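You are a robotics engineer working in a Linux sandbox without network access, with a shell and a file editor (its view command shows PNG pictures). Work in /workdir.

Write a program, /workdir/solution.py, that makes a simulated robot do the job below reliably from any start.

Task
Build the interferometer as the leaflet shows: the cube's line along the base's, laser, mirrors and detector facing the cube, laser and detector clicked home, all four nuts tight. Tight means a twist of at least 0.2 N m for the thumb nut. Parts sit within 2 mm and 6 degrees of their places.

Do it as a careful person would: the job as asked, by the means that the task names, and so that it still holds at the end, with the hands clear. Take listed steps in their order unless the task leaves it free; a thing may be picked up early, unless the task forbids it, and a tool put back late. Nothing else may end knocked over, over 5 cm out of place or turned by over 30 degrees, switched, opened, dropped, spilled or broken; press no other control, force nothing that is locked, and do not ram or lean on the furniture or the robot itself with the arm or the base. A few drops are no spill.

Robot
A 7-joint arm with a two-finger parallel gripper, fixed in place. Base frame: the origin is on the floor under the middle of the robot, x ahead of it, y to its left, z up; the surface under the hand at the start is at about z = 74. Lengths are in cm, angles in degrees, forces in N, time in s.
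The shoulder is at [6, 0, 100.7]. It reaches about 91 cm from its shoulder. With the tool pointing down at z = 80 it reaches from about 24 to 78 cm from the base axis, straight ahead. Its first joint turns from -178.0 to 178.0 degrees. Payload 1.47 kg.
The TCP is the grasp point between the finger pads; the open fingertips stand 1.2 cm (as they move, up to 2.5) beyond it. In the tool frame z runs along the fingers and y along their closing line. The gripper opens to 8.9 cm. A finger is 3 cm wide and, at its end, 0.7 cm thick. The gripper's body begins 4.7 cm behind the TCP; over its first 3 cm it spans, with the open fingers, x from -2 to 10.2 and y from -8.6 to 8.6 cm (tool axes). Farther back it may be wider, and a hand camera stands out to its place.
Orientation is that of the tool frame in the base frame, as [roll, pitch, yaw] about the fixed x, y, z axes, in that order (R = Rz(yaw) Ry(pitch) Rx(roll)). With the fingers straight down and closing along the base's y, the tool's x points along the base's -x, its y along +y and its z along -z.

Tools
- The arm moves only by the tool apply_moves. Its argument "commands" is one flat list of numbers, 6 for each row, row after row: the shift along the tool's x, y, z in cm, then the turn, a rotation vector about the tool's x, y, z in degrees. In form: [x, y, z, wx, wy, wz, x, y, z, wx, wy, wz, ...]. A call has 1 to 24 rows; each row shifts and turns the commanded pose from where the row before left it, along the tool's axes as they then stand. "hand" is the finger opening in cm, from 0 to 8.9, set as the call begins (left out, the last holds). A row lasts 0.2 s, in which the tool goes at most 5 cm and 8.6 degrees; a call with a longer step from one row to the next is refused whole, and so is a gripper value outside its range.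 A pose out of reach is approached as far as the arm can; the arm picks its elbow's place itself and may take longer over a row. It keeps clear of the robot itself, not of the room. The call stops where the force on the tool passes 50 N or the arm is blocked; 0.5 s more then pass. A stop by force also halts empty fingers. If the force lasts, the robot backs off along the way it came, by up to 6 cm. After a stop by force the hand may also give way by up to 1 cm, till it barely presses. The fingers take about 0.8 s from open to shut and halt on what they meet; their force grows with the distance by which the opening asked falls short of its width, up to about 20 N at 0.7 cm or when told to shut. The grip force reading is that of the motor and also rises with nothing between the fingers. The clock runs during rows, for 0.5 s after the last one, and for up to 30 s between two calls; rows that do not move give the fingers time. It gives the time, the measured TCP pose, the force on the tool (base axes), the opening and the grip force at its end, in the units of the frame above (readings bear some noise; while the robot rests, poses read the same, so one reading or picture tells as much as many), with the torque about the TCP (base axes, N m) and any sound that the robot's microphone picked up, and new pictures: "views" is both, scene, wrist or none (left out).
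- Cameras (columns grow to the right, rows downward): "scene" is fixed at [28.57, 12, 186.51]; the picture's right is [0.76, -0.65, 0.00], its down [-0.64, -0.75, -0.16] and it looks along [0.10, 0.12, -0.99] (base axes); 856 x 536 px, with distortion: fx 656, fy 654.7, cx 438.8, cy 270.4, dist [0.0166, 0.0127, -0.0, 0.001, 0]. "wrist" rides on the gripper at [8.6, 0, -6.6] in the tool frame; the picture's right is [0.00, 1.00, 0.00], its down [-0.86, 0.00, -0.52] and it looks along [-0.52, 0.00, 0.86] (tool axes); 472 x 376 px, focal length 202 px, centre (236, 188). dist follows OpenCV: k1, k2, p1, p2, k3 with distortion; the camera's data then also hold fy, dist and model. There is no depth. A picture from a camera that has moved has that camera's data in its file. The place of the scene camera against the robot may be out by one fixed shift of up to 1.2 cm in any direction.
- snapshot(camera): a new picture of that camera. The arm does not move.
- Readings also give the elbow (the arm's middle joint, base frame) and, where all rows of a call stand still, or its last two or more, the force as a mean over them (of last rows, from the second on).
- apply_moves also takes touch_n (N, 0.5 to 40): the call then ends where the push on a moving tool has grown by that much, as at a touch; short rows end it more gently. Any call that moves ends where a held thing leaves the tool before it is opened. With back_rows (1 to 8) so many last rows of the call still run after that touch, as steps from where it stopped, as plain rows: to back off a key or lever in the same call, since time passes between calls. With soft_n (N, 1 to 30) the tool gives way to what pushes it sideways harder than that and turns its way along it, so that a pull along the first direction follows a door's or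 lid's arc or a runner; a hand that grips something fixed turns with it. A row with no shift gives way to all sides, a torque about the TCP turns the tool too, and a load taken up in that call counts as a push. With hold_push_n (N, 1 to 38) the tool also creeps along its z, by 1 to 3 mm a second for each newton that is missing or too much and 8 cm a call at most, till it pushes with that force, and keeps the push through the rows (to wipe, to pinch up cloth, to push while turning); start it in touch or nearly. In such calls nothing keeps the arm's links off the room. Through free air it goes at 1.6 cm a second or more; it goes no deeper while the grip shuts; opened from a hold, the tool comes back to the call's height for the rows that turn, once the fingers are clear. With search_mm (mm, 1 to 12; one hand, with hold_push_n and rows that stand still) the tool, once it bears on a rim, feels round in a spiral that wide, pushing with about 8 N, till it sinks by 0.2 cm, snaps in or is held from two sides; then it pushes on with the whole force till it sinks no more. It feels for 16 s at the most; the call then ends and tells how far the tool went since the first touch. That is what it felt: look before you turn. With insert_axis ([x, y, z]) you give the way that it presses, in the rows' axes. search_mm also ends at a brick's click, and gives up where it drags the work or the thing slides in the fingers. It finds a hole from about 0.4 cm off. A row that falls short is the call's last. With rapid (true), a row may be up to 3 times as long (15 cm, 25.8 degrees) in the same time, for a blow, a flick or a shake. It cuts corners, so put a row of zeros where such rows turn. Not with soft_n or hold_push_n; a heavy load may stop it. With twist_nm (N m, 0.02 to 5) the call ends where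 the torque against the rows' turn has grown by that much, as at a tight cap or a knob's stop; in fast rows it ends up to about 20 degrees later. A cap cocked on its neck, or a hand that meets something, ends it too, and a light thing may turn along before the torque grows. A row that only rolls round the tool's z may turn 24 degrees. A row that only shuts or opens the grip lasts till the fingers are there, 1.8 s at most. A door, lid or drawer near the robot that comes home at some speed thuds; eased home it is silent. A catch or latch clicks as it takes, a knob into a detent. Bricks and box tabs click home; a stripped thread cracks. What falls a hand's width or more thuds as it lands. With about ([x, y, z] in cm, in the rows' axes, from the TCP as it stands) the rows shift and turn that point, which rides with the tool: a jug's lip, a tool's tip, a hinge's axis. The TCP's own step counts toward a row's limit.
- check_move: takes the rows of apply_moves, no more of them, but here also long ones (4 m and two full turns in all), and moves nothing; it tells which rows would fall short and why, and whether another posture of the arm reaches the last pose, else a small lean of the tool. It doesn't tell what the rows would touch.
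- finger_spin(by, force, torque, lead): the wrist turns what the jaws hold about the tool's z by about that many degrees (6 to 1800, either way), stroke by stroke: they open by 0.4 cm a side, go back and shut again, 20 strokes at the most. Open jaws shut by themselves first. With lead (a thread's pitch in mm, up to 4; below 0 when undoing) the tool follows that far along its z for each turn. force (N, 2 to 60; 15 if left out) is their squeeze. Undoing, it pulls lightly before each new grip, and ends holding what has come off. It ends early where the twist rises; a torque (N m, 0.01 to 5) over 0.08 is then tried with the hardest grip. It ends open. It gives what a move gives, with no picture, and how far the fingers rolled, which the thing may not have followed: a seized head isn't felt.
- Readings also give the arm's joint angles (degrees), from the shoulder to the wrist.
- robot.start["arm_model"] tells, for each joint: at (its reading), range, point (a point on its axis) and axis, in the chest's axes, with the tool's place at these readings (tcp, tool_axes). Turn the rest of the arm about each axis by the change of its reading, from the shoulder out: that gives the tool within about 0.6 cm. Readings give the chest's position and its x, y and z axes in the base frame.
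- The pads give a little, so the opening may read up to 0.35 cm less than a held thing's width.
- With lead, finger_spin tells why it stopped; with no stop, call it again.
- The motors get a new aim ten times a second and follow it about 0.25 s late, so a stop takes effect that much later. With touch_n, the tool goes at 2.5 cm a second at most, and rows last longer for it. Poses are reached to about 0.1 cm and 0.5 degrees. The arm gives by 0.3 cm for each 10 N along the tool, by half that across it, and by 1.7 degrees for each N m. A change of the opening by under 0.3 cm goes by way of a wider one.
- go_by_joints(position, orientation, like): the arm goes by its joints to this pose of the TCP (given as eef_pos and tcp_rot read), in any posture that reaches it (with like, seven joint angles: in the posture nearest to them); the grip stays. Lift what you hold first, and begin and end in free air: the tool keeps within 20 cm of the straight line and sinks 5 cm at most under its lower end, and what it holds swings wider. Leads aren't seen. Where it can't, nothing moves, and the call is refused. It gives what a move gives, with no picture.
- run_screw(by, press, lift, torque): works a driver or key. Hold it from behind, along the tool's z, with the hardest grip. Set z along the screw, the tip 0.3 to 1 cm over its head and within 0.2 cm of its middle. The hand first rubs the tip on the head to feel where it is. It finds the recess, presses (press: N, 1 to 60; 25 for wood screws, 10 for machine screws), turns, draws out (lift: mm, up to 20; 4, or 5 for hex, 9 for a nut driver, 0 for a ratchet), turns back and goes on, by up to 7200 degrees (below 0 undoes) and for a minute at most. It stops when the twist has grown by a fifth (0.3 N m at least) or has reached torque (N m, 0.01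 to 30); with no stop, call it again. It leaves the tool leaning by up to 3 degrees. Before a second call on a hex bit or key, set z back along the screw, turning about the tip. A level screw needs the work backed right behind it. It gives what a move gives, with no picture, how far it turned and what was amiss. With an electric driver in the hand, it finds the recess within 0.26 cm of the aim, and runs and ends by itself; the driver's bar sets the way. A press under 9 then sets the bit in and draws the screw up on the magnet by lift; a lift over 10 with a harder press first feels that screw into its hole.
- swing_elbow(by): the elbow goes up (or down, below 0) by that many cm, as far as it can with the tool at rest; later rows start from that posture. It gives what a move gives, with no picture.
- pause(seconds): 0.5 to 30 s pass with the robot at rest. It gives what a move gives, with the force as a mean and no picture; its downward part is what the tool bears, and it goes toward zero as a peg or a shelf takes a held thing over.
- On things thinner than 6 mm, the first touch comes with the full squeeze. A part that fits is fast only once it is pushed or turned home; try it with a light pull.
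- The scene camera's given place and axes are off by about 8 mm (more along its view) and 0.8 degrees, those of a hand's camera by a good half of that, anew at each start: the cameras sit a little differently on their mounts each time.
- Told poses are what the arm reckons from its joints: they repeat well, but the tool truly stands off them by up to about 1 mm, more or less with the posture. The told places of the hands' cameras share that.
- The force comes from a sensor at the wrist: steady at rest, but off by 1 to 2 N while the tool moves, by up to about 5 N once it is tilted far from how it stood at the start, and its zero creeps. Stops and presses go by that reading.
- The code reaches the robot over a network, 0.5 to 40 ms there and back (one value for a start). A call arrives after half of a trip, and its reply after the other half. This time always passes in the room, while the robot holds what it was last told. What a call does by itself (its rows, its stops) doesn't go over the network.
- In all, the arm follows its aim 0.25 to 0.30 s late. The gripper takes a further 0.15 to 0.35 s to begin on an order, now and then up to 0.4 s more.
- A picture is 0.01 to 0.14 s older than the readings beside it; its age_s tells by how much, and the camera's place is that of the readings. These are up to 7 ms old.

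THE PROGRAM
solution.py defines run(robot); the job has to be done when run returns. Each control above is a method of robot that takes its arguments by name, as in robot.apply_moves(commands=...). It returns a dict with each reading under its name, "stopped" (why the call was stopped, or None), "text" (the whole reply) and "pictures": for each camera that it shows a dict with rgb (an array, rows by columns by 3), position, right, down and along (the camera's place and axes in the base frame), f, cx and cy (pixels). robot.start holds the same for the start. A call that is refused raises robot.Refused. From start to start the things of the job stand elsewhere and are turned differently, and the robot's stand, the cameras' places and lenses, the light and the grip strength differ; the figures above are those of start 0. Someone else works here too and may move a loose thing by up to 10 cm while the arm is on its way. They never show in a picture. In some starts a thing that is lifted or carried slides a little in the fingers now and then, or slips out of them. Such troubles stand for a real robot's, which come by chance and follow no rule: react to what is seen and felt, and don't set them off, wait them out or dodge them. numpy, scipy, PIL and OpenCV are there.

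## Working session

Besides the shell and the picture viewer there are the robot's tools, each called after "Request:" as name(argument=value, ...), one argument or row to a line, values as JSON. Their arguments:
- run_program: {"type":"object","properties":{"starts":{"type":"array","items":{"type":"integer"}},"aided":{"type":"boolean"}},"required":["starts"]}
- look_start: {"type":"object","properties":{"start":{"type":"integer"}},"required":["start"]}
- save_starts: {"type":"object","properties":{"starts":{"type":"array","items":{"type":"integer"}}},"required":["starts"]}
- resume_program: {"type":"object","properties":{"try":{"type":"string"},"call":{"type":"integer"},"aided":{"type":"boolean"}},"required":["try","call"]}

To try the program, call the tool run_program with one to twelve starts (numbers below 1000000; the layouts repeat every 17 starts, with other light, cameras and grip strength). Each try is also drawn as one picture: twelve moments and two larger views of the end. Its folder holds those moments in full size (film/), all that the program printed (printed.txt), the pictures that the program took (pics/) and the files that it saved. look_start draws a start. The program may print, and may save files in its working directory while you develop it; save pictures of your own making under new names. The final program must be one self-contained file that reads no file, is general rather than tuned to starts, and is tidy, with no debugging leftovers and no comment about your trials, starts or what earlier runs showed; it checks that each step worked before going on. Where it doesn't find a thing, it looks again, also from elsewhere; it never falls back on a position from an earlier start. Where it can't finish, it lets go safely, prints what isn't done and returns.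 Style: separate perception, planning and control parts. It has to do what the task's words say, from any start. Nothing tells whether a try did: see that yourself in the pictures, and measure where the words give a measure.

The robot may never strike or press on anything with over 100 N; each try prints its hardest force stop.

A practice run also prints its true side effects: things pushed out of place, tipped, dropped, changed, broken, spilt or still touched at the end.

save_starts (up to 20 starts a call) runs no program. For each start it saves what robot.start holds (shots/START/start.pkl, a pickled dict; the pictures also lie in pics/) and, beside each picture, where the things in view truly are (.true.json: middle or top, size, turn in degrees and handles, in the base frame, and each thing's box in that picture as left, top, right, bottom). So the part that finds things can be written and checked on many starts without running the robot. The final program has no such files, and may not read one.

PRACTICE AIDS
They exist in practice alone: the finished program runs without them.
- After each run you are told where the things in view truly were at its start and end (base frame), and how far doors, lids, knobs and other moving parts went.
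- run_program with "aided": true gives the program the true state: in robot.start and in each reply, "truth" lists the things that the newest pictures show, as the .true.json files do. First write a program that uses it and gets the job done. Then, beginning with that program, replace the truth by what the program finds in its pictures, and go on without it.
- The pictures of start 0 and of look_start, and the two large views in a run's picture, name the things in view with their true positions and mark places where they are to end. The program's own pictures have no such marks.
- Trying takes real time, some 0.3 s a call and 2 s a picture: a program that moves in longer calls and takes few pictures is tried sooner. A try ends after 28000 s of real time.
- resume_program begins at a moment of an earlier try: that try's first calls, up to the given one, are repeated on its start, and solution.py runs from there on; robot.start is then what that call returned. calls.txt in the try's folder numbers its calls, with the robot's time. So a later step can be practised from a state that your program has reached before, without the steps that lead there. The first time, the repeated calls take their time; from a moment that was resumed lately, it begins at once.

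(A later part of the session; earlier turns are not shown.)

```bash
cd /workdir && cat src/26_survey.py
```

```text
def bench_outline(views, world):
    """The convex outline of the bench top, as far as the views show it."""
    grid = bench_grid(world, 0.3)
    votes, seen = np.zeros((2,) + grid.shape[:2], np.float32)
    for view in views:
        free = (view.hand_depth > 99).astype(np.float32)
        near = (np.sum((grid - view.camera.p) ** 2, axis=2) / 900) ** -2
        votes += near * view.sample(free * (ANY_LIGHT[MATERIAL["bench"]][view.codes] > 1), grid)
        seen += near * view.sample(free, grid)
    top = cv2.morphologyEx((votes > 0.5 * seen + 0.02).astype(np.uint8), cv2.MORPH_OPEN, np.ones((5, 5)))
    _, labels, stats, _ = cv2.connectedComponentsWithStats(top)
    large = (stats[labels, cv2.CC_STAT_AREA] > 1000) & (top > 0)
    if not large.any():
        raise Trouble("the bench top was not seen")
    return cv2.approxPolyDP(cv2.convexHull(grid[large][:, :2].astype(np.float32)), 0.25, True)[:, 0].astype(float)


def with_depth(sights):
    return [(sight.view, sight.depth) for sight in sights]


def edge_match(kind, pose, sights, slack, **options):
    """The match that fitting the edges leads to."""
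    pose, edges = fit_edges(kind.shape, pose, with_depth(sights), slack, faint=kind.faint, **options)
    return replace(rate(kind, pose, sights), edges=edges)


def find_large(kind, sights, world):
    """The best match for a large thing anywhere on the bench."""
    spots = bench_grid(world, 2.0).reshape(-1, 3)
    x, y = world.base.pose.local(spots)[:, :2].T
    spots = spots[(np.abs(x) < 25) & (y > 10) & (y < 40) if kind is LEAFLET else
                  world.open_to(spots, 4) & (world.support(spots) <= world.table)]
    pose = search(kind, spots, sights, 2.0, 15 if kind in (TRAY, BOARD) else 8, 12, 80)[0].pose
    pose = climb(kind.shape, pose, sights, np.array([0.4, 0.4, 0, 0, 0, 2]))
    return edge_match(kind, pose, sights, np.array([0.5, 0.5, 0.01, 0.01, 0.01, 2]))


def settle(kind, pose):
    """The pose with the side that is nearly uppermost turned truly up."""
    ups = np.array(kind.ups) @ pose.R.T
    up = ups[ups[:, 2].argmax()] if kind.period else pose.R[:, 2] * np.sign(pose.R[2, 2])
    if not kind.period and abs(pose.R[2, 2]) < 0.7:
        up = unit(EZ - pose.R[:, 2] * pose.R[2, 2])
    return Pose(pose.p, swing(up, EZ) @ pose.R)


def polish(kind, pose, sights):
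    """Fits all six degrees of freedom, by colour and then by edges."""
    pose = climb(kind.shape, pose, sights, np.array([0.12, 0.12, 0.12, 7, 7, 5]), rounds=10)
    pose, edges = fit_edges(kind.shape, pose, with_depth(sights), np.array([0.2, 0.2, 0.2, 6, 6, 6]))
    if kind.reversible and pose.tilt > 90:
        pose = pose @ Pose(R=turn(EX, 180))
    resting = settle(kind, pose)
    if resting.gap(pose)[1] < 6:
        resting, support = fit_edges(kind.shape, resting, with_depth(sights), np.array([0.2, 0.2, 0.1, 0.01, 0.01, 6]),
                                     reaches=(2, 1.5, 1.5))
        if support > edges - 0.04:
            pose, edges = resting, support
    return replace(rate(kind, pose, sights), edges=edges)


def apart(a, b):
    return float(np.linalg.norm((a - b)[:2]))


def candidates(kind, points, sights, world):
    """For each distinct point, the likeliest resting poses of the kind there and the sights that show them."""
    found, done = [], []
    for point in points:
        near = best_sights(sights, np.r_[point[:2], world.support(point) + 1.4], 3)
        if near and all(apart(point, other) > 1.2 for other in done):
            done.append(point)
            options = search_near(kind, point, near, world, keep=2)
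            best = options[0]
            if best.quality > 0.03:
                best.edges = fit_edges(kind.shape, best.pose, with_depth(near), np.array([0.2, 0.2, 0.2, 3, 3, 6]))[1]
                found.append((best, near))
    return found


def examine(match, sights, world):
    """The exact pose and posture of a thing that was roughly matched, from close sights."""
    kind = match.kind
    options = search_near(kind, match.pose.p, sights, world, radius=0.5, keep=7)
    options += search(kind, np.array([np.r_[match.pose.p[:2], world.support(match.pose.p) + 0.3]]), sights,
                      0.5, 20, 2, 120, (EZ,))
    return max((polish(kind, option.pose, sights) for option in options), key=lambda option: option.merit)


def weight_of(match, sights):
    """A match's merit per area of the thing that the sights show, to compare matches from different sights."""
    return match.merit / max(sum(sight.worth(match.pose.p) for sight in sights) * sights[0].view.f ** 2, 1)


def identify(world, views, centre, radius, exact=False):
    """Replaces what is believed about the small loose things near the centre by what the views show."""
    before = [thing for thing in world.things
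              if thing.kind in SMALL_KINDS and not thing.built_in and apart(thing.pose.p, centre) < radius]
    world.things = [thing for thing in world.things if thing not in before]
    world.leads = [lead for lead in world.leads if apart(lead.pose.p, centre) > radius / 2]
    sights = [Sight(view, world) for view in views]
    kinds = [kind for kind in SMALL_KINDS if world.wanted(kind)]
    peaks = {tell: blobs(tell, sights, world, centre, radius) for tell in {tell for kind in kinds for tell in kind.tells}}
    rough = []
    for kind in kinds:
        count = 3 if exact else 2 * world.wanted(kind) + 6
        points = [thing.pose.p for thing in before if thing.kind is kind]
        rough += candidates(kind, points + [point for tell in kind.tells for point in peaks[tell][:count]], sights, world)
    rough.sort(key=lambda entry: -weight_of(*entry))
    while rough:
        rivals = [entry for entry in rough if apart(entry[0].pose.p, rough[0][0].pose.p) < 1.5]
        rough = [entry for entry in rough if not any(entry is rival for rival in rivals)]
        if exact and rivals[0][0].quality > 0.08:
            firsts = {match.kind: (match, near) for match, near in rivals[::-1] if match.merit > 0.4 * rivals[0][0].merit}
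            rivals = sorted(((examine(match, near, world), near) for match, near in firsts.values()),
                            key=lambda entry: -weight_of(*entry))
        best = rivals[0][0]
        taken = any(solid.distance(best.pose.p) < 0.1 for thing in world.things for solid in thing.solids
                    if thing.kind is not BASE)
        debug("match", best.kind.name, world.base.pose.local(best.pose.p), f"t{best.pose.tilt:.0f} q{best.quality:.2f} e{best.edges:.2f}",
              f"w{weight_of(*rivals[0]):.2f}", [f"{m.kind.name} {weight_of(m, n):.2f}" for m, n in rivals[1:]], taken)
        if not taken and best.quality > 0.12 and best.edges > (0.3 if exact else 0.15):
            pose = best.pose.raised(max(world.table + best.kind.rest_height(best.pose.R) - best.pose.p[2], 0))
            world.things.append(Thing(best.kind, pose, weight=weight_of(*rivals[0])))
            rivals = rivals[1:]
        if not exact:
            world.leads += [Thing(match.kind, match.pose, weight=weight_of(match, near)) for match, near in rivals]
    world.leads += [thing for thing in before if apart(thing.pose.p, centre) > radius / 2
                    and all(apart(thing.pose.p, other.pose.p) > 1.5 for other in world.loose(thing.kind))]


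def find_lid(sights, world):
    points = blobs("black", sights, world, world.base.pose.p, np.inf)[:12]
    found = candidates(LID, points, sights, world)
    return max(found, key=lambda entry: weight_of(*entry))[0] if found else None


def map_bench(world, views):
    """Finds all loose things anew, the large ones first so that they explain their own pixels."""
    world.things = [thing for thing in world.things if thing.built_in or thing is world.base]
    world.leads, world.taken = [], []
    for kind in (TRAY, LEAFLET, BOARD, WALL, LID):
        if kind in (TRAY, LEAFLET, BOARD) or world.wanted(kind):
            sights = [Sight(view, world) for view in views]
            match = find_lid(sights, world) if kind is LID else find_large(kind, sights, world)
            if kind in (WALL, LID) and not (match and match.quality > kind.doubt + 0.15 and match.edges > 0.25):
                spots = bench_grid(world, 1.8).reshape(-1, 3)
                fallen = find_fallen(kind, spots[world.open_to(spots, 2)], sights, world)
                match = fallen if not match or fallen.merit > 1.15 * match.merit else match
            if match and match.quality > kind.doubt:
                world.things.append(Thing(kind, match.pose))
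    identify(world, views, world.base.pose.p, np.inf)


def refit(thing, views, world, reach=0.4):
    """The match of a thing that lies as it did, within some reach of where it is believed to be."""
    sights = [Sight(view, world, [thing]) for view in views]
    spin = math.degrees(reach / max(thing.kind.radius, 3))
    pose = climb(thing.kind.shape, thing.pose, sights, np.array([reach / 2, reach / 2, 0, 0, 0, spin / 2]))
    return edge_match(thing.kind, pose, sights, np.array([0.3, 0.3, 0.01, 0.01, 0.01, 4]))


def still_there(thing, view, world):
    """Whether a view agrees with where a thing is believed to lie; one in which it would be hidden does."""
    if thing.kind in SMALL_KINDS and Sight(view, world, [thing]).shows(thing.pose.p) < 0.5:
        return True
    match = refit(thing, [view], world)
    debug("last look", match.pose.p - thing.pose.p, f"{match.pose.gap(thing.pose)[1]:.1f} q{match.quality:.2f} e{match.edges:.2f}")
    return match.edges > 0.2 and match.quality + match.edges > 0.3 and match.pose.gap(thing.pose)[0] < 0.35


def fit_large(kind, pose, sights, world):
    """The match of the wall or the lid near a pose: flat on the bench unless the pictures speak against that."""
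    pose = climb(kind.shape, pose, sights, np.array([0.7, 0.7, 0.7, 5, 5, 4]), rounds=16)
    free = edge_match(kind, pose, sights, np.array([0.5, 0.5, 0.5, 5, 5, 4]), reaches=(6, 4, 3, 2, 1.5, 1.5))
    lying = settle(kind, free.pose)
    lying = lying.raised(world.table + kind.rest_height(lying.R) - lying.p[2])
    lying = edge_match(kind, lying, sights, np.array([0.5, 0.5, 0.01, 0.01, 0.01, 4]))
    return lying if lying.edges > free.edges - 0.07 and lying.quality > free.quality - 0.2 else free


def find_fallen(kind, spots, sights, world):
    """The best match of the wall or the lid over the spots, however it has come to lie on other things."""
    leans = [np.eye(3)] + [turn(axis, angle) for axis in turn(EZ, np.arange(0, 360, 45)) @ EX for angle in (9, 18, 28, 40)]
    rests = [(R, kind.rest_height(R)) for R in leans] + [(np.eye(3), kind.half[2] + top) for top in (2.5, 4.6, 6.6)]
    spins, scores, poses = turn(EZ, np.arange(0, kind.period, 8)), [], []
    for (lean, height), spin in itertools.product(rests, spins):
        places, R = spots + height * EZ, spin @ lean
        score, seen = colour_scores(kind.shape, places, np.tile(R, (len(places), 1, 1)), sights, 60)
        score = (score - 300) / (seen + 300) if kind is WALL else score
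        scores.append(score.max())
        poses.append(Pose(places[score.argmax()], R))
    rough = [rate(kind, climb(kind.shape, poses[k], sights, np.array([0.8, 0.8, 0.8, 5, 5, 4]), 10, 200), sights)
             for k in np.argsort(scores)[-40:]]
    rough.sort(key=lambda match: -match.score)
    return max((fit_large(kind, match.pose, sights, world) for match in rough[:8]), key=lambda match: match.merit)


def examine_large(thing, views, world):
    """The match of the wall or the lid from close by; if it is not where it was, of where it has got to."""
    kind, sights = thing.kind, [Sight(view, world, [thing]) for view in views]
    options = [refit(thing, views, world, 1.0)]
    if options[0].edges < 0.5 or thing.pose.tilt > 0.5:
        options.append(fit_large(kind, thing.pose, sights, world))
    if max(match.edges for match in options) < 0.45:
        options.append(find_fallen(kind, grid_around(thing.pose.p, 13, 1.3) + world.table * EZ, sights, world))
    debug("large options", [f"e{m.edges:.2f} q{m.quality:.2f} t{m.pose.tilt:.0f}" for m in options])
    return max(options, key=lambda match: match.edges + 0.3 * match.quality - 0.04 * (match.pose.tilt > 0.5))


def track_base(world, views):
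    """Follows the base if it has been nudged, and evens out small differences; tells whether it was recognised."""
    solids = [solid for thing in world.things if thing.kind is not LID for solid in thing.solids]
    sights = [(view, np.minimum(view.cast(solids)[0], view.hand_depth)) for view in views]
    last, slack, best = world.base.pose, np.array([0.5, 0.5, 0.002, 0.002, 0.002, 2]), (None, -1)
    for reaches in ((2.5, 2, 1.5, 1.5), (6, 4, 3, 2, 1.5, 1.5), (14, 10, 7, 5, 3, 2, 1.5, 1.5)):
        if best[1] < 0.45:
            fit = fit_edges(BASE.shape, last, sights, slack, reaches=reaches, faint=BASE.faint)
            best = fit if fit[1] > best[1] + 0.08 else best
    pose, edges = best
    debug("base", last.local(pose.p), f"{wrap(pose.yaw - last.yaw):.2f} e{edges:.2f}")
    if edges > 0.34:
        moved = edges > 0.45 and np.linalg.norm(pose(STUDS) - last(STUDS), axis=1).max() > 0.45
        share = 1 if moved else len(views) / (len(views) + 2.5)
        world.move_base(level(last.p + share * (pose.p - last.p) * (1, 1, 0), last.yaw + share * wrap(pose.yaw - last.yaw)))
    return edges > 0.34


def find_moved_base(world, views):
    """Looks for the base within a hand's breadth of its last place; tells whether it was recognised."""
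    last = world.base.pose
    sights = [Sight(view, world, [thing for thing in world.things if thing.built_in] + [world.base]) for view in views]
    spots = grid_around(last.p, 12, 1.0) + last.p[2] * EZ
    yaws = np.arange(-40, 41, 5)
    places, turns = np.tile(spots, (len(yaws), 1)), np.repeat(turn(EZ, yaws) @ last.R, len(spots), axis=0)
    best = colour_scores(BASE.shape, places, turns, sights, 200)[0].argmax()
    world.move_base(climb(BASE.shape, Pose(places[best], turns[best]), sights, np.array([0.6, 0.6, 0, 0, 0, 3])))
    found = track_base(world, views)
    if not found:
        world.move_base(last)
    return found


def in_seat(thing, goal, views, world):
    """Whether the views show the thing at its goal, and not resting higher or askew."""
    kind, sights = thing.kind, [Sight(view, world, [thing]) for view in views]
    lean = 4 if kind in SMALL_KINDS else 1.5
    fits = [edge_match(kind, goal.raised(height), sights, np.array([0.1, 0.1, 0.15, lean, lean, lean]))
            for height in (0, 0.3, 0.6, 1.0)]
    match = max(fits, key=lambda fit: fit.edges - 0.1 * fit.pose.gap(goal)[0])
    points = np.zeros((1, 3)) if kind in SMALL_KINDS else flat(-9, 9, -7.5, 7.5, 0)
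    proud = (match.pose(points) - goal(points))[:, 2].max()
    debug("seated?", kind.name, goal.local(match.pose.p), f"t{match.pose.tilt:.1f} proud {proud:.2f} q{match.quality:.2f}", [f"{fit.edges:.2f}" for fit in fits])
    return (match.edges > 0.33 and match.edges + match.quality > 0.3 and proud < 0.23
            and apart(match.pose.p, goal.p) < 0.33 and match.pose.tilt < 6)


def find_in_hand(thing, expected, view, world):
    """The held thing's pose in the tool's frame, where the picture shows it, and the share of its edges found."""
    kind, axes, sights = thing.kind, view.tool.R, [Sight(view, world, [thing])]
    slack = np.array([0.15, 0.02, 0.15, 0.3, 3, 2 if kind is LID else 0.3])
    start = view.tool @ expected
    other = climb(kind.shape, start, sights, 2 * slack, axes=axes) if kind in SMALL_KINDS else start.raised(-0.35)
    fits = [fit_edges(kind.shape, pose, with_depth(sights), slack, axes, faint=kind.faint) for pose in (start, other)]
    pose, edges = fits[1] if fits[1][1] > fits[0][1] + 0.08 else fits[0]
    debug("hand", [f"{(p.p - start.p) @ axes} {Rotation.from_matrix(p.R @ start.R.T).as_rotvec(degrees=True) @ axes} {e:.2f}" for p, e in fits])
    return view.tool.inv() @ pose, edges


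def follow_in_hand(thing, seen, view, world):
    """The same for a thing that was seen in the fingers before, and may since have slid down or pivoted."""
    kind, axes, sights = thing.kind, view.tool.R, [Sight(view, world, [thing])]
    start, pivot = view.tool @ seen, view.tool(1.2 * EZ)
    slack, step = np.array([0.2, 0.02, 0.2, 0.3, 5, 2 if kind is LID else 0.3]), 10 if kind in SMALL_KINDS else 2.5
    fits = [edge_match(kind, Pose(pivot + R @ (start.p - pivot) - depth * EZ, R @ start.R), sights, slack,
                       axes=axes, reaches=(3, 2, 1.5, 1.5))
            for R in turn(axes[:, 1], step * np.arange(-3, 4)) for depth in (0, 0.35, 0.75, 1.15)]
    best = max(fits, key=lambda fit: fit.edges + 0.3 * fit.quality - np.dot((0.12, 0.045 / step), fit.pose.gap(start)))
    return view.tool.inv() @ best.pose, best.edges


def sunk_in_hand(thing, seen, view, world):
    """How far the held thing has slid straight down from where it was seen in the tool's frame."""
    start, sights = view.tool @ seen, with_depth([Sight(view, world, [thing])])
    fits = [fit_edges(thing.kind.shape, start.raised(-depth), sights, np.array([0.01, 0.01, 0.3, 0.05, 0.05, 0.05]),
                      reaches=(2, 1.5, 1.5)) for depth in (0, 0.3, 0.6)]
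    pose, edges = max(fits, key=lambda fit: fit[1] - 0.15 * fit[0].gap(start)[0])
    return start.p[2] - pose.p[2] if edges > 0.35 else 0.0


def seen_shift(kind, before, after):
    """How far a thing has moved between two poses in the tool's frame, across the camera's line of sight."""
    corners = kind.shape.solids[kind.handles[0]].corners
    if not kind.period:
        corners = np.outer((-1, 1), kind.half[2] * EZ)
    shift, rays = after(corners) - before(corners), unit(before(corners) - CAMERA_SEAT)
    return float(np.linalg.norm(np.cross(shift, rays), axis=1).mean())
```

```bash
cd /workdir && cat src/34_grasp.py src/32_clear.py
```

```text
@dataclass
class Grasp:
    """The tool's pose in the thing's frame, the width between the pads, and the opening to come with."""
    tool: Pose
    width: float
    opening: float
    merit: float

    @property
    def hand(self):
        """All that the hand sweeps as it closes."""
        return hand_boxes(round(self.opening, 2), round(self.width, 2))

    @property
    def ajar(self):
        """The same, stopping just short of the thing."""
        return hand_boxes(round(self.opening, 2), round(self.width + 0.2, 2))


def closing_axes(handle):
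    """The nearly level lines along which the fingers can close on a solid, with its width along each."""
    axes = handle.pose.R.T
    if not handle.round:
        lines = list(zip(axes, 2 * handle.half))
    elif abs(axes[2, 2]) > 0.7:
        lines = [(spoke, 2 * handle.half[0]) for spoke in turn(axes[2], np.arange(0, 180, 15)) @ axes[0]]
    else:
        lines = [(unit(np.cross(axes[2], EZ)), 2 * handle.half[0]), (axes[2], 2 * handle.half[2])]
    return [(sense * axis, width) for axis, width in lines for sense in (1, -1) if abs(axis[2]) < 0.6 and width < 6]


def grasps(thing, leans):
    """All sensible grasps of a thing as it lies, with the tool at these leans from upright; the best first."""
    pad = np.array([(x, 0, -z) for x in midpoints(2.8, 0.14) for z in np.arange(0.12, 3.4, 0.14)])
    found = []
    for handle in [thing.solids[k] for k in thing.kind.handles]:
        for closing, width in closing_axes(handle):
            down = unit(closing * closing[2] - EZ)
            side = np.cross(closing, down)
            local = np.abs(down @ handle.pose.R)
            depth = local[2] * handle.half[2] + (math.hypot(*local[:2]) * handle.half[0] if handle.round
                                                 else local[:2] @ handle.half[:2])
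            on_face = thing.kind.half[0] < 0.9 and thing.kind.period and abs(closing @ thing.pose.R[:, 0]) > 0.9
            least = -0.25 if thing.kind is NUT and thing.pose.tilt < 30 else 0
            lifts = [lift for lift in (-0.2, 0.02, 0.17, 0.3, 0.55, 0.85, 1.15, 1.45, 1.8, 2.2) if least < lift < 2 * depth - 0.4]
            for lean in leans:
                R = turn(closing, -lean) @ np.c_[side, closing, down]
                sine = math.sin(math.radians(lean))
                ways = np.array(list(itertools.product(lifts, np.arange(-5, 6) * 0.4 if lean else np.arange(-2, 3) * 0.5)))
                tips = handle.pose.p + np.outer(depth - ways[:, 0] - 1.5 * abs(sine), down) + np.outer(ways[:, 1], side)
                touched = tips[:, None] + pad @ R.T
                inside = handle.distance(touched) < 0
                if handle.round and abs(closing @ handle.pose.R[:, 2]) < 0.5:
                    inside &= np.linalg.norm(handle.pose.local(touched)[..., :2], axis=-1) < 0.45
                for tip, (lift, _), points, mask in zip(tips, ways, touched, inside):
                    if mask.sum() >= 15:
                        off_centre = abs((points[mask].mean(0) - handle.pose.p) @ side)
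                        bite = 2 * depth - lift - 1.5 * abs(sine)
                        merit = (2 * math.sqrt(min(mask.sum() * 0.02, 3.0) / 3.0) - off_centre * (2.5 if handle.round else 1.2)
                                 - (0.2 if lean else 0.7) * abs((tip - handle.pose.p) @ side) - 0.4 * abs(bite - thing.kind.bite)
                                 - abs(lean) / 40 - 0.9 * on_face - 1.5 * abs(closing[2]))
                        tool = thing.pose.inv() @ Pose(tip - R[:, 2] * finger_reach(width), R)
                        found += [Grasp(tool, width, width + 1.0, merit), Grasp(tool, width, width + 0.5, merit - 0.6)]
    return sorted(found, key=lambda grasp: -grasp.merit)


def twins(kind, pose):
    """The poses in which a kind looks the same as in this one, the same way up."""
    return [pose @ level((0, 0, 0), yaw) for yaw in np.arange(0, 360, kind.period or 15)]


def nearest_twin(kind, pose, like):
    return min(twins(kind, pose), key=lambda twin: twin.gap(like)[1])


@dataclass
class Transfer:
    """One pick and place: into the thing's seat if final, else onto a free spot of the bench."""
    thing: Thing
    grasp: Grasp
    origin: Pose
    goal: Pose
    final: bool = False
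    seen: Pose = None           # where the camera saw the thing, in the tool's frame, once the fingers had closed

    def slip(self, change):
        """Notes that the thing has moved in the fingers; the change is in the tool's frame."""
        self.grasp, self.seen = replace(self.grasp, tool=self.grasp.tool @ change.inv()), change @ self.seen

    @property
    def in_place(self):
        """Whether the thing is one that fastens, and already stands on the way into its seat."""
        return (self.final and self.thing.kind in (NUT, LASER, DETECTOR) and apart(self.origin.p, self.goal.p) < 0.35
                and self.origin.gap(self.goal)[1] < 8 and (self.thing.kind is NUT or self.origin.p[2] < self.goal.p[2] + 0.35))


class Planner:
    """Chooses viewpoints, routes and grasps that the arm reaches and that touch nothing else."""

    APPROACH, LIFT = 4.0, 2.5
    UPRIGHT_LEANS = (0, -12, 12, -24, 24, -34)
    TIPPING_LEANS = (-55, -62, -69, 30, 36)

    def __init__(self, kinematics, world):
        self.kinematics, self.world = kinematics, world
        self.mishaps = []           # poses of the tool at which something went wrong

    def distrust(self, tool):
        return sum(distance < 1.5 and angle < 10 for distance, angle in map(tool.gap, self.mishaps))

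    def posture(self, tool, around, roll_room=6.0):
        """Joint angles for the tool's pose that keep the wrist and the forearm off the things, or None."""
        q = self.kinematics.posture(tool, roll_room)
        return q if q is not None and around.clearance(self.links(q)) > 0.5 else None

    def links(self, q):
        tool, joints, _ = self.kinematics.forward(q)
        return Boxes([Solid(Pose(joints[4] + share * (joints[3] - joints[4]), tool.R), np.full(3, 4.8))
                      for share in (0, 0.25, 0.5, 0.75)])

    def room(self, grasp, pose, around):
        """Gaps between each obstacle and the hand, as it comes to hold a thing at the pose."""
        tool = pose @ grasp.tool
        gaps = around.gaps(grasp.hand, tool)
        if gaps.min() > 0.1:
            for way in (-tool.R[:, 2] * self.APPROACH / 2, -tool.R[:, 2] * self.APPROACH, EZ * self.APPROACH):
                gaps = np.minimum(gaps, around.gaps(grasp.hand, tool.shifted(way)))
        return gaps

    def approach(self, thing):
        """From how far the fingers come at a thing; less on the base, whose far side is hard to reach."""
        return self.APPROACH * (0.6 if self.world.on_base(thing.pose.p) else 1)

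    def reaches(self, tool, around, back, rise):
        return all(self.posture(tool.shifted(way), around) is not None for way in (0, -tool.R[:, 2] * back, EZ * rise))

    def choose_goal(self, grasp, goals, around, rise=3.0):
        """The first of the goals at which this grasp can let go."""
        for goal in goals:
            if self.room(grasp, goal, around).min() > 0.15 and self.reaches(goal @ grasp.tool, around, self.APPROACH / 2, rise):
                return goal
        return None

    def best_transfer(self, thing, leans, goals_for, around=None, rise=3.0, any_will_do=False):
        """The best grasp that also suits one of its goals; goals_for(grasp) lists those."""
        around, bench = around or obstacles(self.world, thing), Boxes([bench_solid(self.world)])
        beside = around.top > min(solid.corners[:, 2].min() for solid in thing.solids) + 0.25
        own = Boxes(thing.solids)
        best, best_score, reached, failures = None, -np.inf, {}, {}
        for grasp in grasps(thing, leans):
            if grasp.merit + 1.5 <= best_score or (best and any_will_do):
                break
            tool, way = thing.pose @ grasp.tool, (*grasp.tool.R.round(2).ravel(), *(grasp.tool.p / 8).round())
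            if not reached.get(way, True) or failures.get(way, 0) > 300:
                continue
            gaps = self.room(grasp, thing.pose, around)
            score = grasp.merit + 3 * gaps[beside].min(initial=0.5) - self.distrust(tool)
            if gaps.min() <= 0.1 or score <= best_score or own.clearance(grasp.ajar, tool) <= 0.03:
                continue
            if way not in reached:
                reached[way] = self.reaches(tool, around, self.approach(thing), self.LIFT)
            goals = goals_for(grasp) if reached[way] else []
            if goals and bench.clearance(grasp.hand, goals[0] @ grasp.tool) <= 0.15:
                continue
            goal = self.choose_goal(grasp, goals, around, rise)
            if not goal:
                failures[way] = failures.get(way, 0) + (len(goals) or np.inf)
            elif score - self.distrust(goal @ grasp.tool) > best_score:
                best, best_score = Transfer(thing, grasp, thing.pose, goal), score - self.distrust(goal @ grasp.tool)
        return best

    def easiest_first(self, grasp, goals):
        """The goals in the order of how little they roll the wrist and how little the tool leans inward."""
        def strain(goal):
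            tool = goal @ grasp.tool
            outward = unit((tool.p - self.kinematics.shoulder) * (1, 1, 0))
            return 3 * self.distrust(tool) - (tool.R[:, 0] + tool.R[:, 2] / 2) @ outward
        return sorted(goals, key=strain)

    def free_spots(self, thing, radius, count=6):
        """Open places of the bench within easy reach, the best first."""
        world = self.world
        spots = bench_grid(world, 1.5).reshape(-1, 3)
        free = np.min([world.inset(spots) - 1] + [np.linalg.norm(spots - p, axis=1) - 10 for p in world.taken], axis=0)
        for other in world.things:
            for solid in other.solids[:4] if other is not thing else ():
                free = np.minimum(free, solid.distance(spots + 0.3 * EZ) - 4 * (other.kind is LEAFLET))
            if other.kind is WALL and other is not thing:
                free[np.all(np.abs(other.pose.local(spots)[:, :2]) < (9.6, 7.9), axis=1)] = 0
        reach = np.linalg.norm((spots - self.kinematics.shoulder)[:, :2], axis=1)
        cost = (0.03 * np.linalg.norm(spots - thing.pose.p, axis=1) - 0.5 * np.minimum(free - radius, 8)
                + 0.2 * np.maximum(np.abs(reach - 48) - 10, 0) + 1000 * (free < radius + 1.5))
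        chosen = []
        while len(chosen) < count and cost.min() < 500:
            chosen.append(spots[cost.argmin()])
            cost[np.linalg.norm(spots - chosen[-1], axis=1) < 6] = 1000
        return chosen

    def bench_poses(self, thing, R):
        """Poses with the side up that R has up, at each free spot in turn, in steps of yaw."""
        radius = 12.5 if thing.kind is WALL else 15 if thing.kind is LID else 2
        return [[Pose(spot + thing.kind.rest_height(R) * EZ, spin @ R) for spin in turn(EZ, np.arange(0, 360, 20))]
                for spot in self.free_spots(thing, radius)]

    def tipping(self, thing, **options):
        """A transfer that tips a lying or upside-down thing by a quarter turn towards standing."""
        known = {}

        def goals_for(grasp):
            tool = thing.pose @ grasp.tool
            lean_sense = np.sign(np.cross(-EZ, tool.R[:, 2]) @ tool.R[:, 1])
            R = settle(thing.kind, Pose(R=turn(tool.R[:, 1], -90 * lean_sense) @ thing.pose.R)).R
            upness = abs if thing.kind.reversible else float
            if upness(R[2, 2]) < upness(thing.pose.R[2, 2]) + 0.4:
                return []
            key = R.round(1).tobytes()
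            if key not in known:
                known[key] = self.bench_poses(thing, R)[:3]
            return [goal for poses in known[key] for goal in self.easiest_first(grasp, poses)[:7]]

        return self.best_transfer(thing, self.TIPPING_LEANS, goals_for, **options)

    def shifting(self, thing, places):
        """A transfer that puts a thing, as it lies, in one of the places."""
        return self.best_transfer(thing, self.UPRIGHT_LEANS + (34, -45), lambda grasp: [
            goal for poses in places for goal in self.easiest_first(grasp, poses)[:6]])

    def parking(self, transfer):
        """Where to set the held thing down again as it lay; its old place if no other will do."""
        thing, grasp = transfer.thing, transfer.grasp
        places = self.bench_poses(thing, settle(thing.kind, transfer.origin).R)
        goals = [goal for poses in places for goal in self.easiest_first(grasp, poses)[:6]]
        return self.choose_goal(grasp, goals, obstacles(self.world, thing)) or transfer.origin

    def seating(self, thing, seat, **options):
        """A transfer of a standing thing into its seat."""
        goals = twins(thing.kind, self.world.base.pose @ seat)
        if apart(thing.pose.p, goals[0].p) < 0.35:
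            goals = [goal for goal in goals if goal.gap(thing.pose)[1] < 8] or goals

        def goals_for(grasp):
            on_axis = np.linalg.norm(grasp.tool.p[:2]) < 0.02 and grasp.tool.tilt > 179
            return self.easiest_first(grasp, goals) if on_axis or thing.kind is not NUT else []

        transfer = self.best_transfer(thing, (0,) if thing.kind is NUT else self.UPRIGHT_LEANS, goals_for,
                                      rise=HOVER_HEIGHTS[thing.kind], **options)
        return transfer and replace(transfer, final=True)

    def advancing(self, thing, seat, **options):
        """A transfer that seats a standing thing, or tips up one that lies."""
        if thing.pose.tilt < 8:
            return self.seating(thing, seat, **options)
        return self.tipping(thing, **options) if thing.pose.tilt > 40 else None

    def handy_places(self, thing, seat):
        """Poses on the bench from which a thing could be taken further."""
        around, places = obstacles(self.world, thing), []
        for poses in self.bench_poses(thing, settle(thing.kind, thing.pose).R):
            places.append([pose for pose in poses[::2]
                           if self.advancing(Thing(thing.kind, pose), seat, around=around, any_will_do=True)])
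            if sum(map(len, places)) >= 10:
                break
        return places

    def next_transfer(self, thing, seat):
        """The next transfer that brings a thing nearer its seat; if it is hemmed in, one that clears a neighbour."""
        transfer = self.advancing(thing, seat) or self.shifting(thing, self.handy_places(thing, seat))
        if transfer:
            return transfer
        loose = [other for other in self.world.things if other is not thing and not other.built_in
                 and other.kind in (*SMALL_KINDS, WALL, LID)]
        gap = {other: min(solid.distance(point) for solid in other.solids
                          for point in (thing.pose.p, self.world.base.pose(seat.p))) for other in loose}
        for other in sorted((other for other in loose if gap[other] < 6), key=gap.get):
            transfer = self.shifting(other, self.bench_poses(other, settle(other.kind, other.pose).R))
            if transfer:
                return transfer
        raise Trouble(f"no way to take hold of the {thing.kind.name}")

    def blanketed(self, without=None):
        """The obstacles, under a blanket that covers small things wherever they may be."""
        return obstacles(self.world, without, BLANKET)

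    def viewpoints(self, point, count, distance=5.5, first=0):
        """Tool poses round a point from which the camera sees it well, as different as can be."""
        around, hand = self.blanketed(), hand_boxes(WIDE_OPEN)
        screens = [solid for thing in self.world.things for solid in thing.solids
                   if thing.kind is not LID and solid.distance(point) > 0.6]
        azimuth, options = self.kinematics.azimuth(point), []
        for heading in range(-150, 151, 25):
            for extra, lean in sorted(itertools.product((0, 1, 2.5, 5, 9), (0, 12, 25, 38)), key=lambda x: x[0] + x[1] / 6):
                R = turn(turn(EZ, azimuth) @ EY, -lean) @ hand_down(azimuth + heading)
                tool = Pose(point - R[:, 2] * (distance + extra), R)
                if around.clearance(hand, tool) > 1.0 and self.posture(tool, around) is not None:
                    eye = tool(CAMERA_SEAT)
                    hidden = np.mean([any(solid.entry(eye, unit(point + z * EZ - eye)[None])[0] < np.linalg.norm(point - eye)
                                          for solid in screens) for z in (-0.7, 0, 0.7)])
                    options.append((tool, unit(eye - point), heading, extra / 20 + 1.2 * hidden + self.distrust(tool)))
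                    break
        chosen = []
        while options and len(chosen) < count:
            chosen.append(min(options, key=lambda option: option[3] + (
                -min(np.linalg.norm(option[1] - other[1]) for other in chosen) if chosen else abs(option[2] - first) / 300)))
            options = [option for option in options if option is not chosen[-1]]
        if not chosen:
            raise Trouble("no place to look from")
        return [option[0] for option in sorted(chosen, key=lambda option: option[2])]

    def above(self, tool, height, q, around):
        """The pose raised to a height over the bench (drawn in if that is out of reach), with its joint angles."""
        rise = max(self.world.table + height - tool.p[2], 0)
        for inward in (0, 0.35, 0.8):
            pose = tool.shifted(rise * (EZ + inward * unit((self.kinematics.shoulder - tool.p) * (1, 1, 0))))
            joints = self.posture(pose, around) if q is None else self.kinematics.descend(pose, q)
            if joints is not None and (not self.kinematics.stretched(joints) or rise == 0 or inward == 0.8):
                return pose, joints
        return None, None

    def route(self, start, q, goal, leaving, moving, without=None):
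        """A clear way: the pose to rise to, the joint angles to swing through, and the pose to sink from.

        moving are the hand and its load on the way, leaving all that they sweep as the fingers are set for it.
        """
        around, covered = obstacles(self.world, without), self.blanketed(without)
        for height in (0, 8, 10, 12, 14, 17, 21, 26, 32):
            (risen, first), (sunk, last) = self.above(start, height, q, around), self.above(goal, height, None, around)
            if risen and sunk and covered.clearance(leaving, risen) > 0.5:
                path = np.linspace(first, last, 2 + int(np.abs(last - first).max() / 3))
                if all(covered.clearance(moving, self.kinematics.forward(joints)[0]) > 0.9
                       and around.clearance(self.links(joints)) > 0.4 for joints in path):
                    return risen, path, sunk
        raise Trouble("no clear way for the arm")


def box_gaps(p, R, half, q, S, size):
    """Gaps between pairs of boxes along their best separating axis; below 0 where they overlap."""
    T, t = np.einsum("nji,njk->nik", R, S), np.einsum("nji,nj->ni", R, q - p)
    A, i, j = np.abs(T), [1, 2, 0], [2, 0, 1]
    own = np.abs(t) - half - np.einsum("nij,nj->ni", A, size)
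    other = np.abs(np.einsum("nij,ni->nj", T, t)) - size - np.einsum("nij,ni->nj", A, half)
    crossed = (np.abs(t[:, j, None] * T[:, i] - t[:, i, None] * T[:, j]) - half[:, i, None] * A[:, j]
               - half[:, j, None] * A[:, i] - size[:, None, i] * A[:, :, j] - size[:, None, j] * A[:, :, i])
    crossed = np.where(A < 0.995, crossed / np.sqrt(np.maximum(1 - T ** 2, 0.009)), -np.inf)
    return np.maximum(np.maximum(own, other).max(1), crossed.max((1, 2)))


class Boxes:
    """Solids, stacked for quick tests of clearance."""

    FAR = 3.0

    def __init__(self, solids):
        self.p, self.R = np.array([s.pose.p for s in solids]), np.array([s.pose.R for s in solids])
        self.half, self.round = np.array([s.half for s in solids]), np.array([s.round for s in solids])
        self.top = self.p[:, 2] + (np.abs(self.R[:, 2]) * self.half).sum(1)

    def gaps(self, moving, pose=Pose()):
        """For each solid, its gap to the nearest of the moving ones at that pose (FAR at most)."""
        p, R = pose(moving.p), pose.R @ moving.R
        apart = np.abs(np.einsum("mnj,njk->mnk", p[:, None] - self.p, self.R)) - self.half
        a, b = np.nonzero(apart.max(2) < np.linalg.norm(moving.half, axis=1)[:, None] + self.FAR)
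        gaps = box_gaps(p[a], R[a], moving.half[a], self.p[b], self.R[b], self.half[b])
        close = self.round[b] & (gaps < 1)
        if close.any():     # a cylinder is what three turned boxes have in common
            m, n = a[close], b[close]
            for spin in turn(EZ, [30, 60]):
                gaps[close] = np.maximum(gaps[close], box_gaps(p[m], R[m], moving.half[m], self.p[n],
                                                               self.R[n] @ spin, self.half[n]))
        least = np.full(len(self.p), self.FAR)
        np.minimum.at(least, b, gaps)
        return least

    def clearance(self, moving, pose=Pose()):
        return float(self.gaps(moving, pose).min())


@cache
def hand_boxes(width, shut=None):
    return Boxes(hand_solids(width, shut) + [CAMERA_POD])


def bench_solid(world, blanket=0.0):
    return block((-200, -200, world.table - 50), (200, 200, world.table + blanket))


def obstacles(world, without=None, blanket=0.0):
    """The bench top and all things on it."""
    return Boxes([bench_solid(world, blanket)] + world.bumps
                 + [solid for thing in world.things if thing is not without for solid in thing.solids])
```

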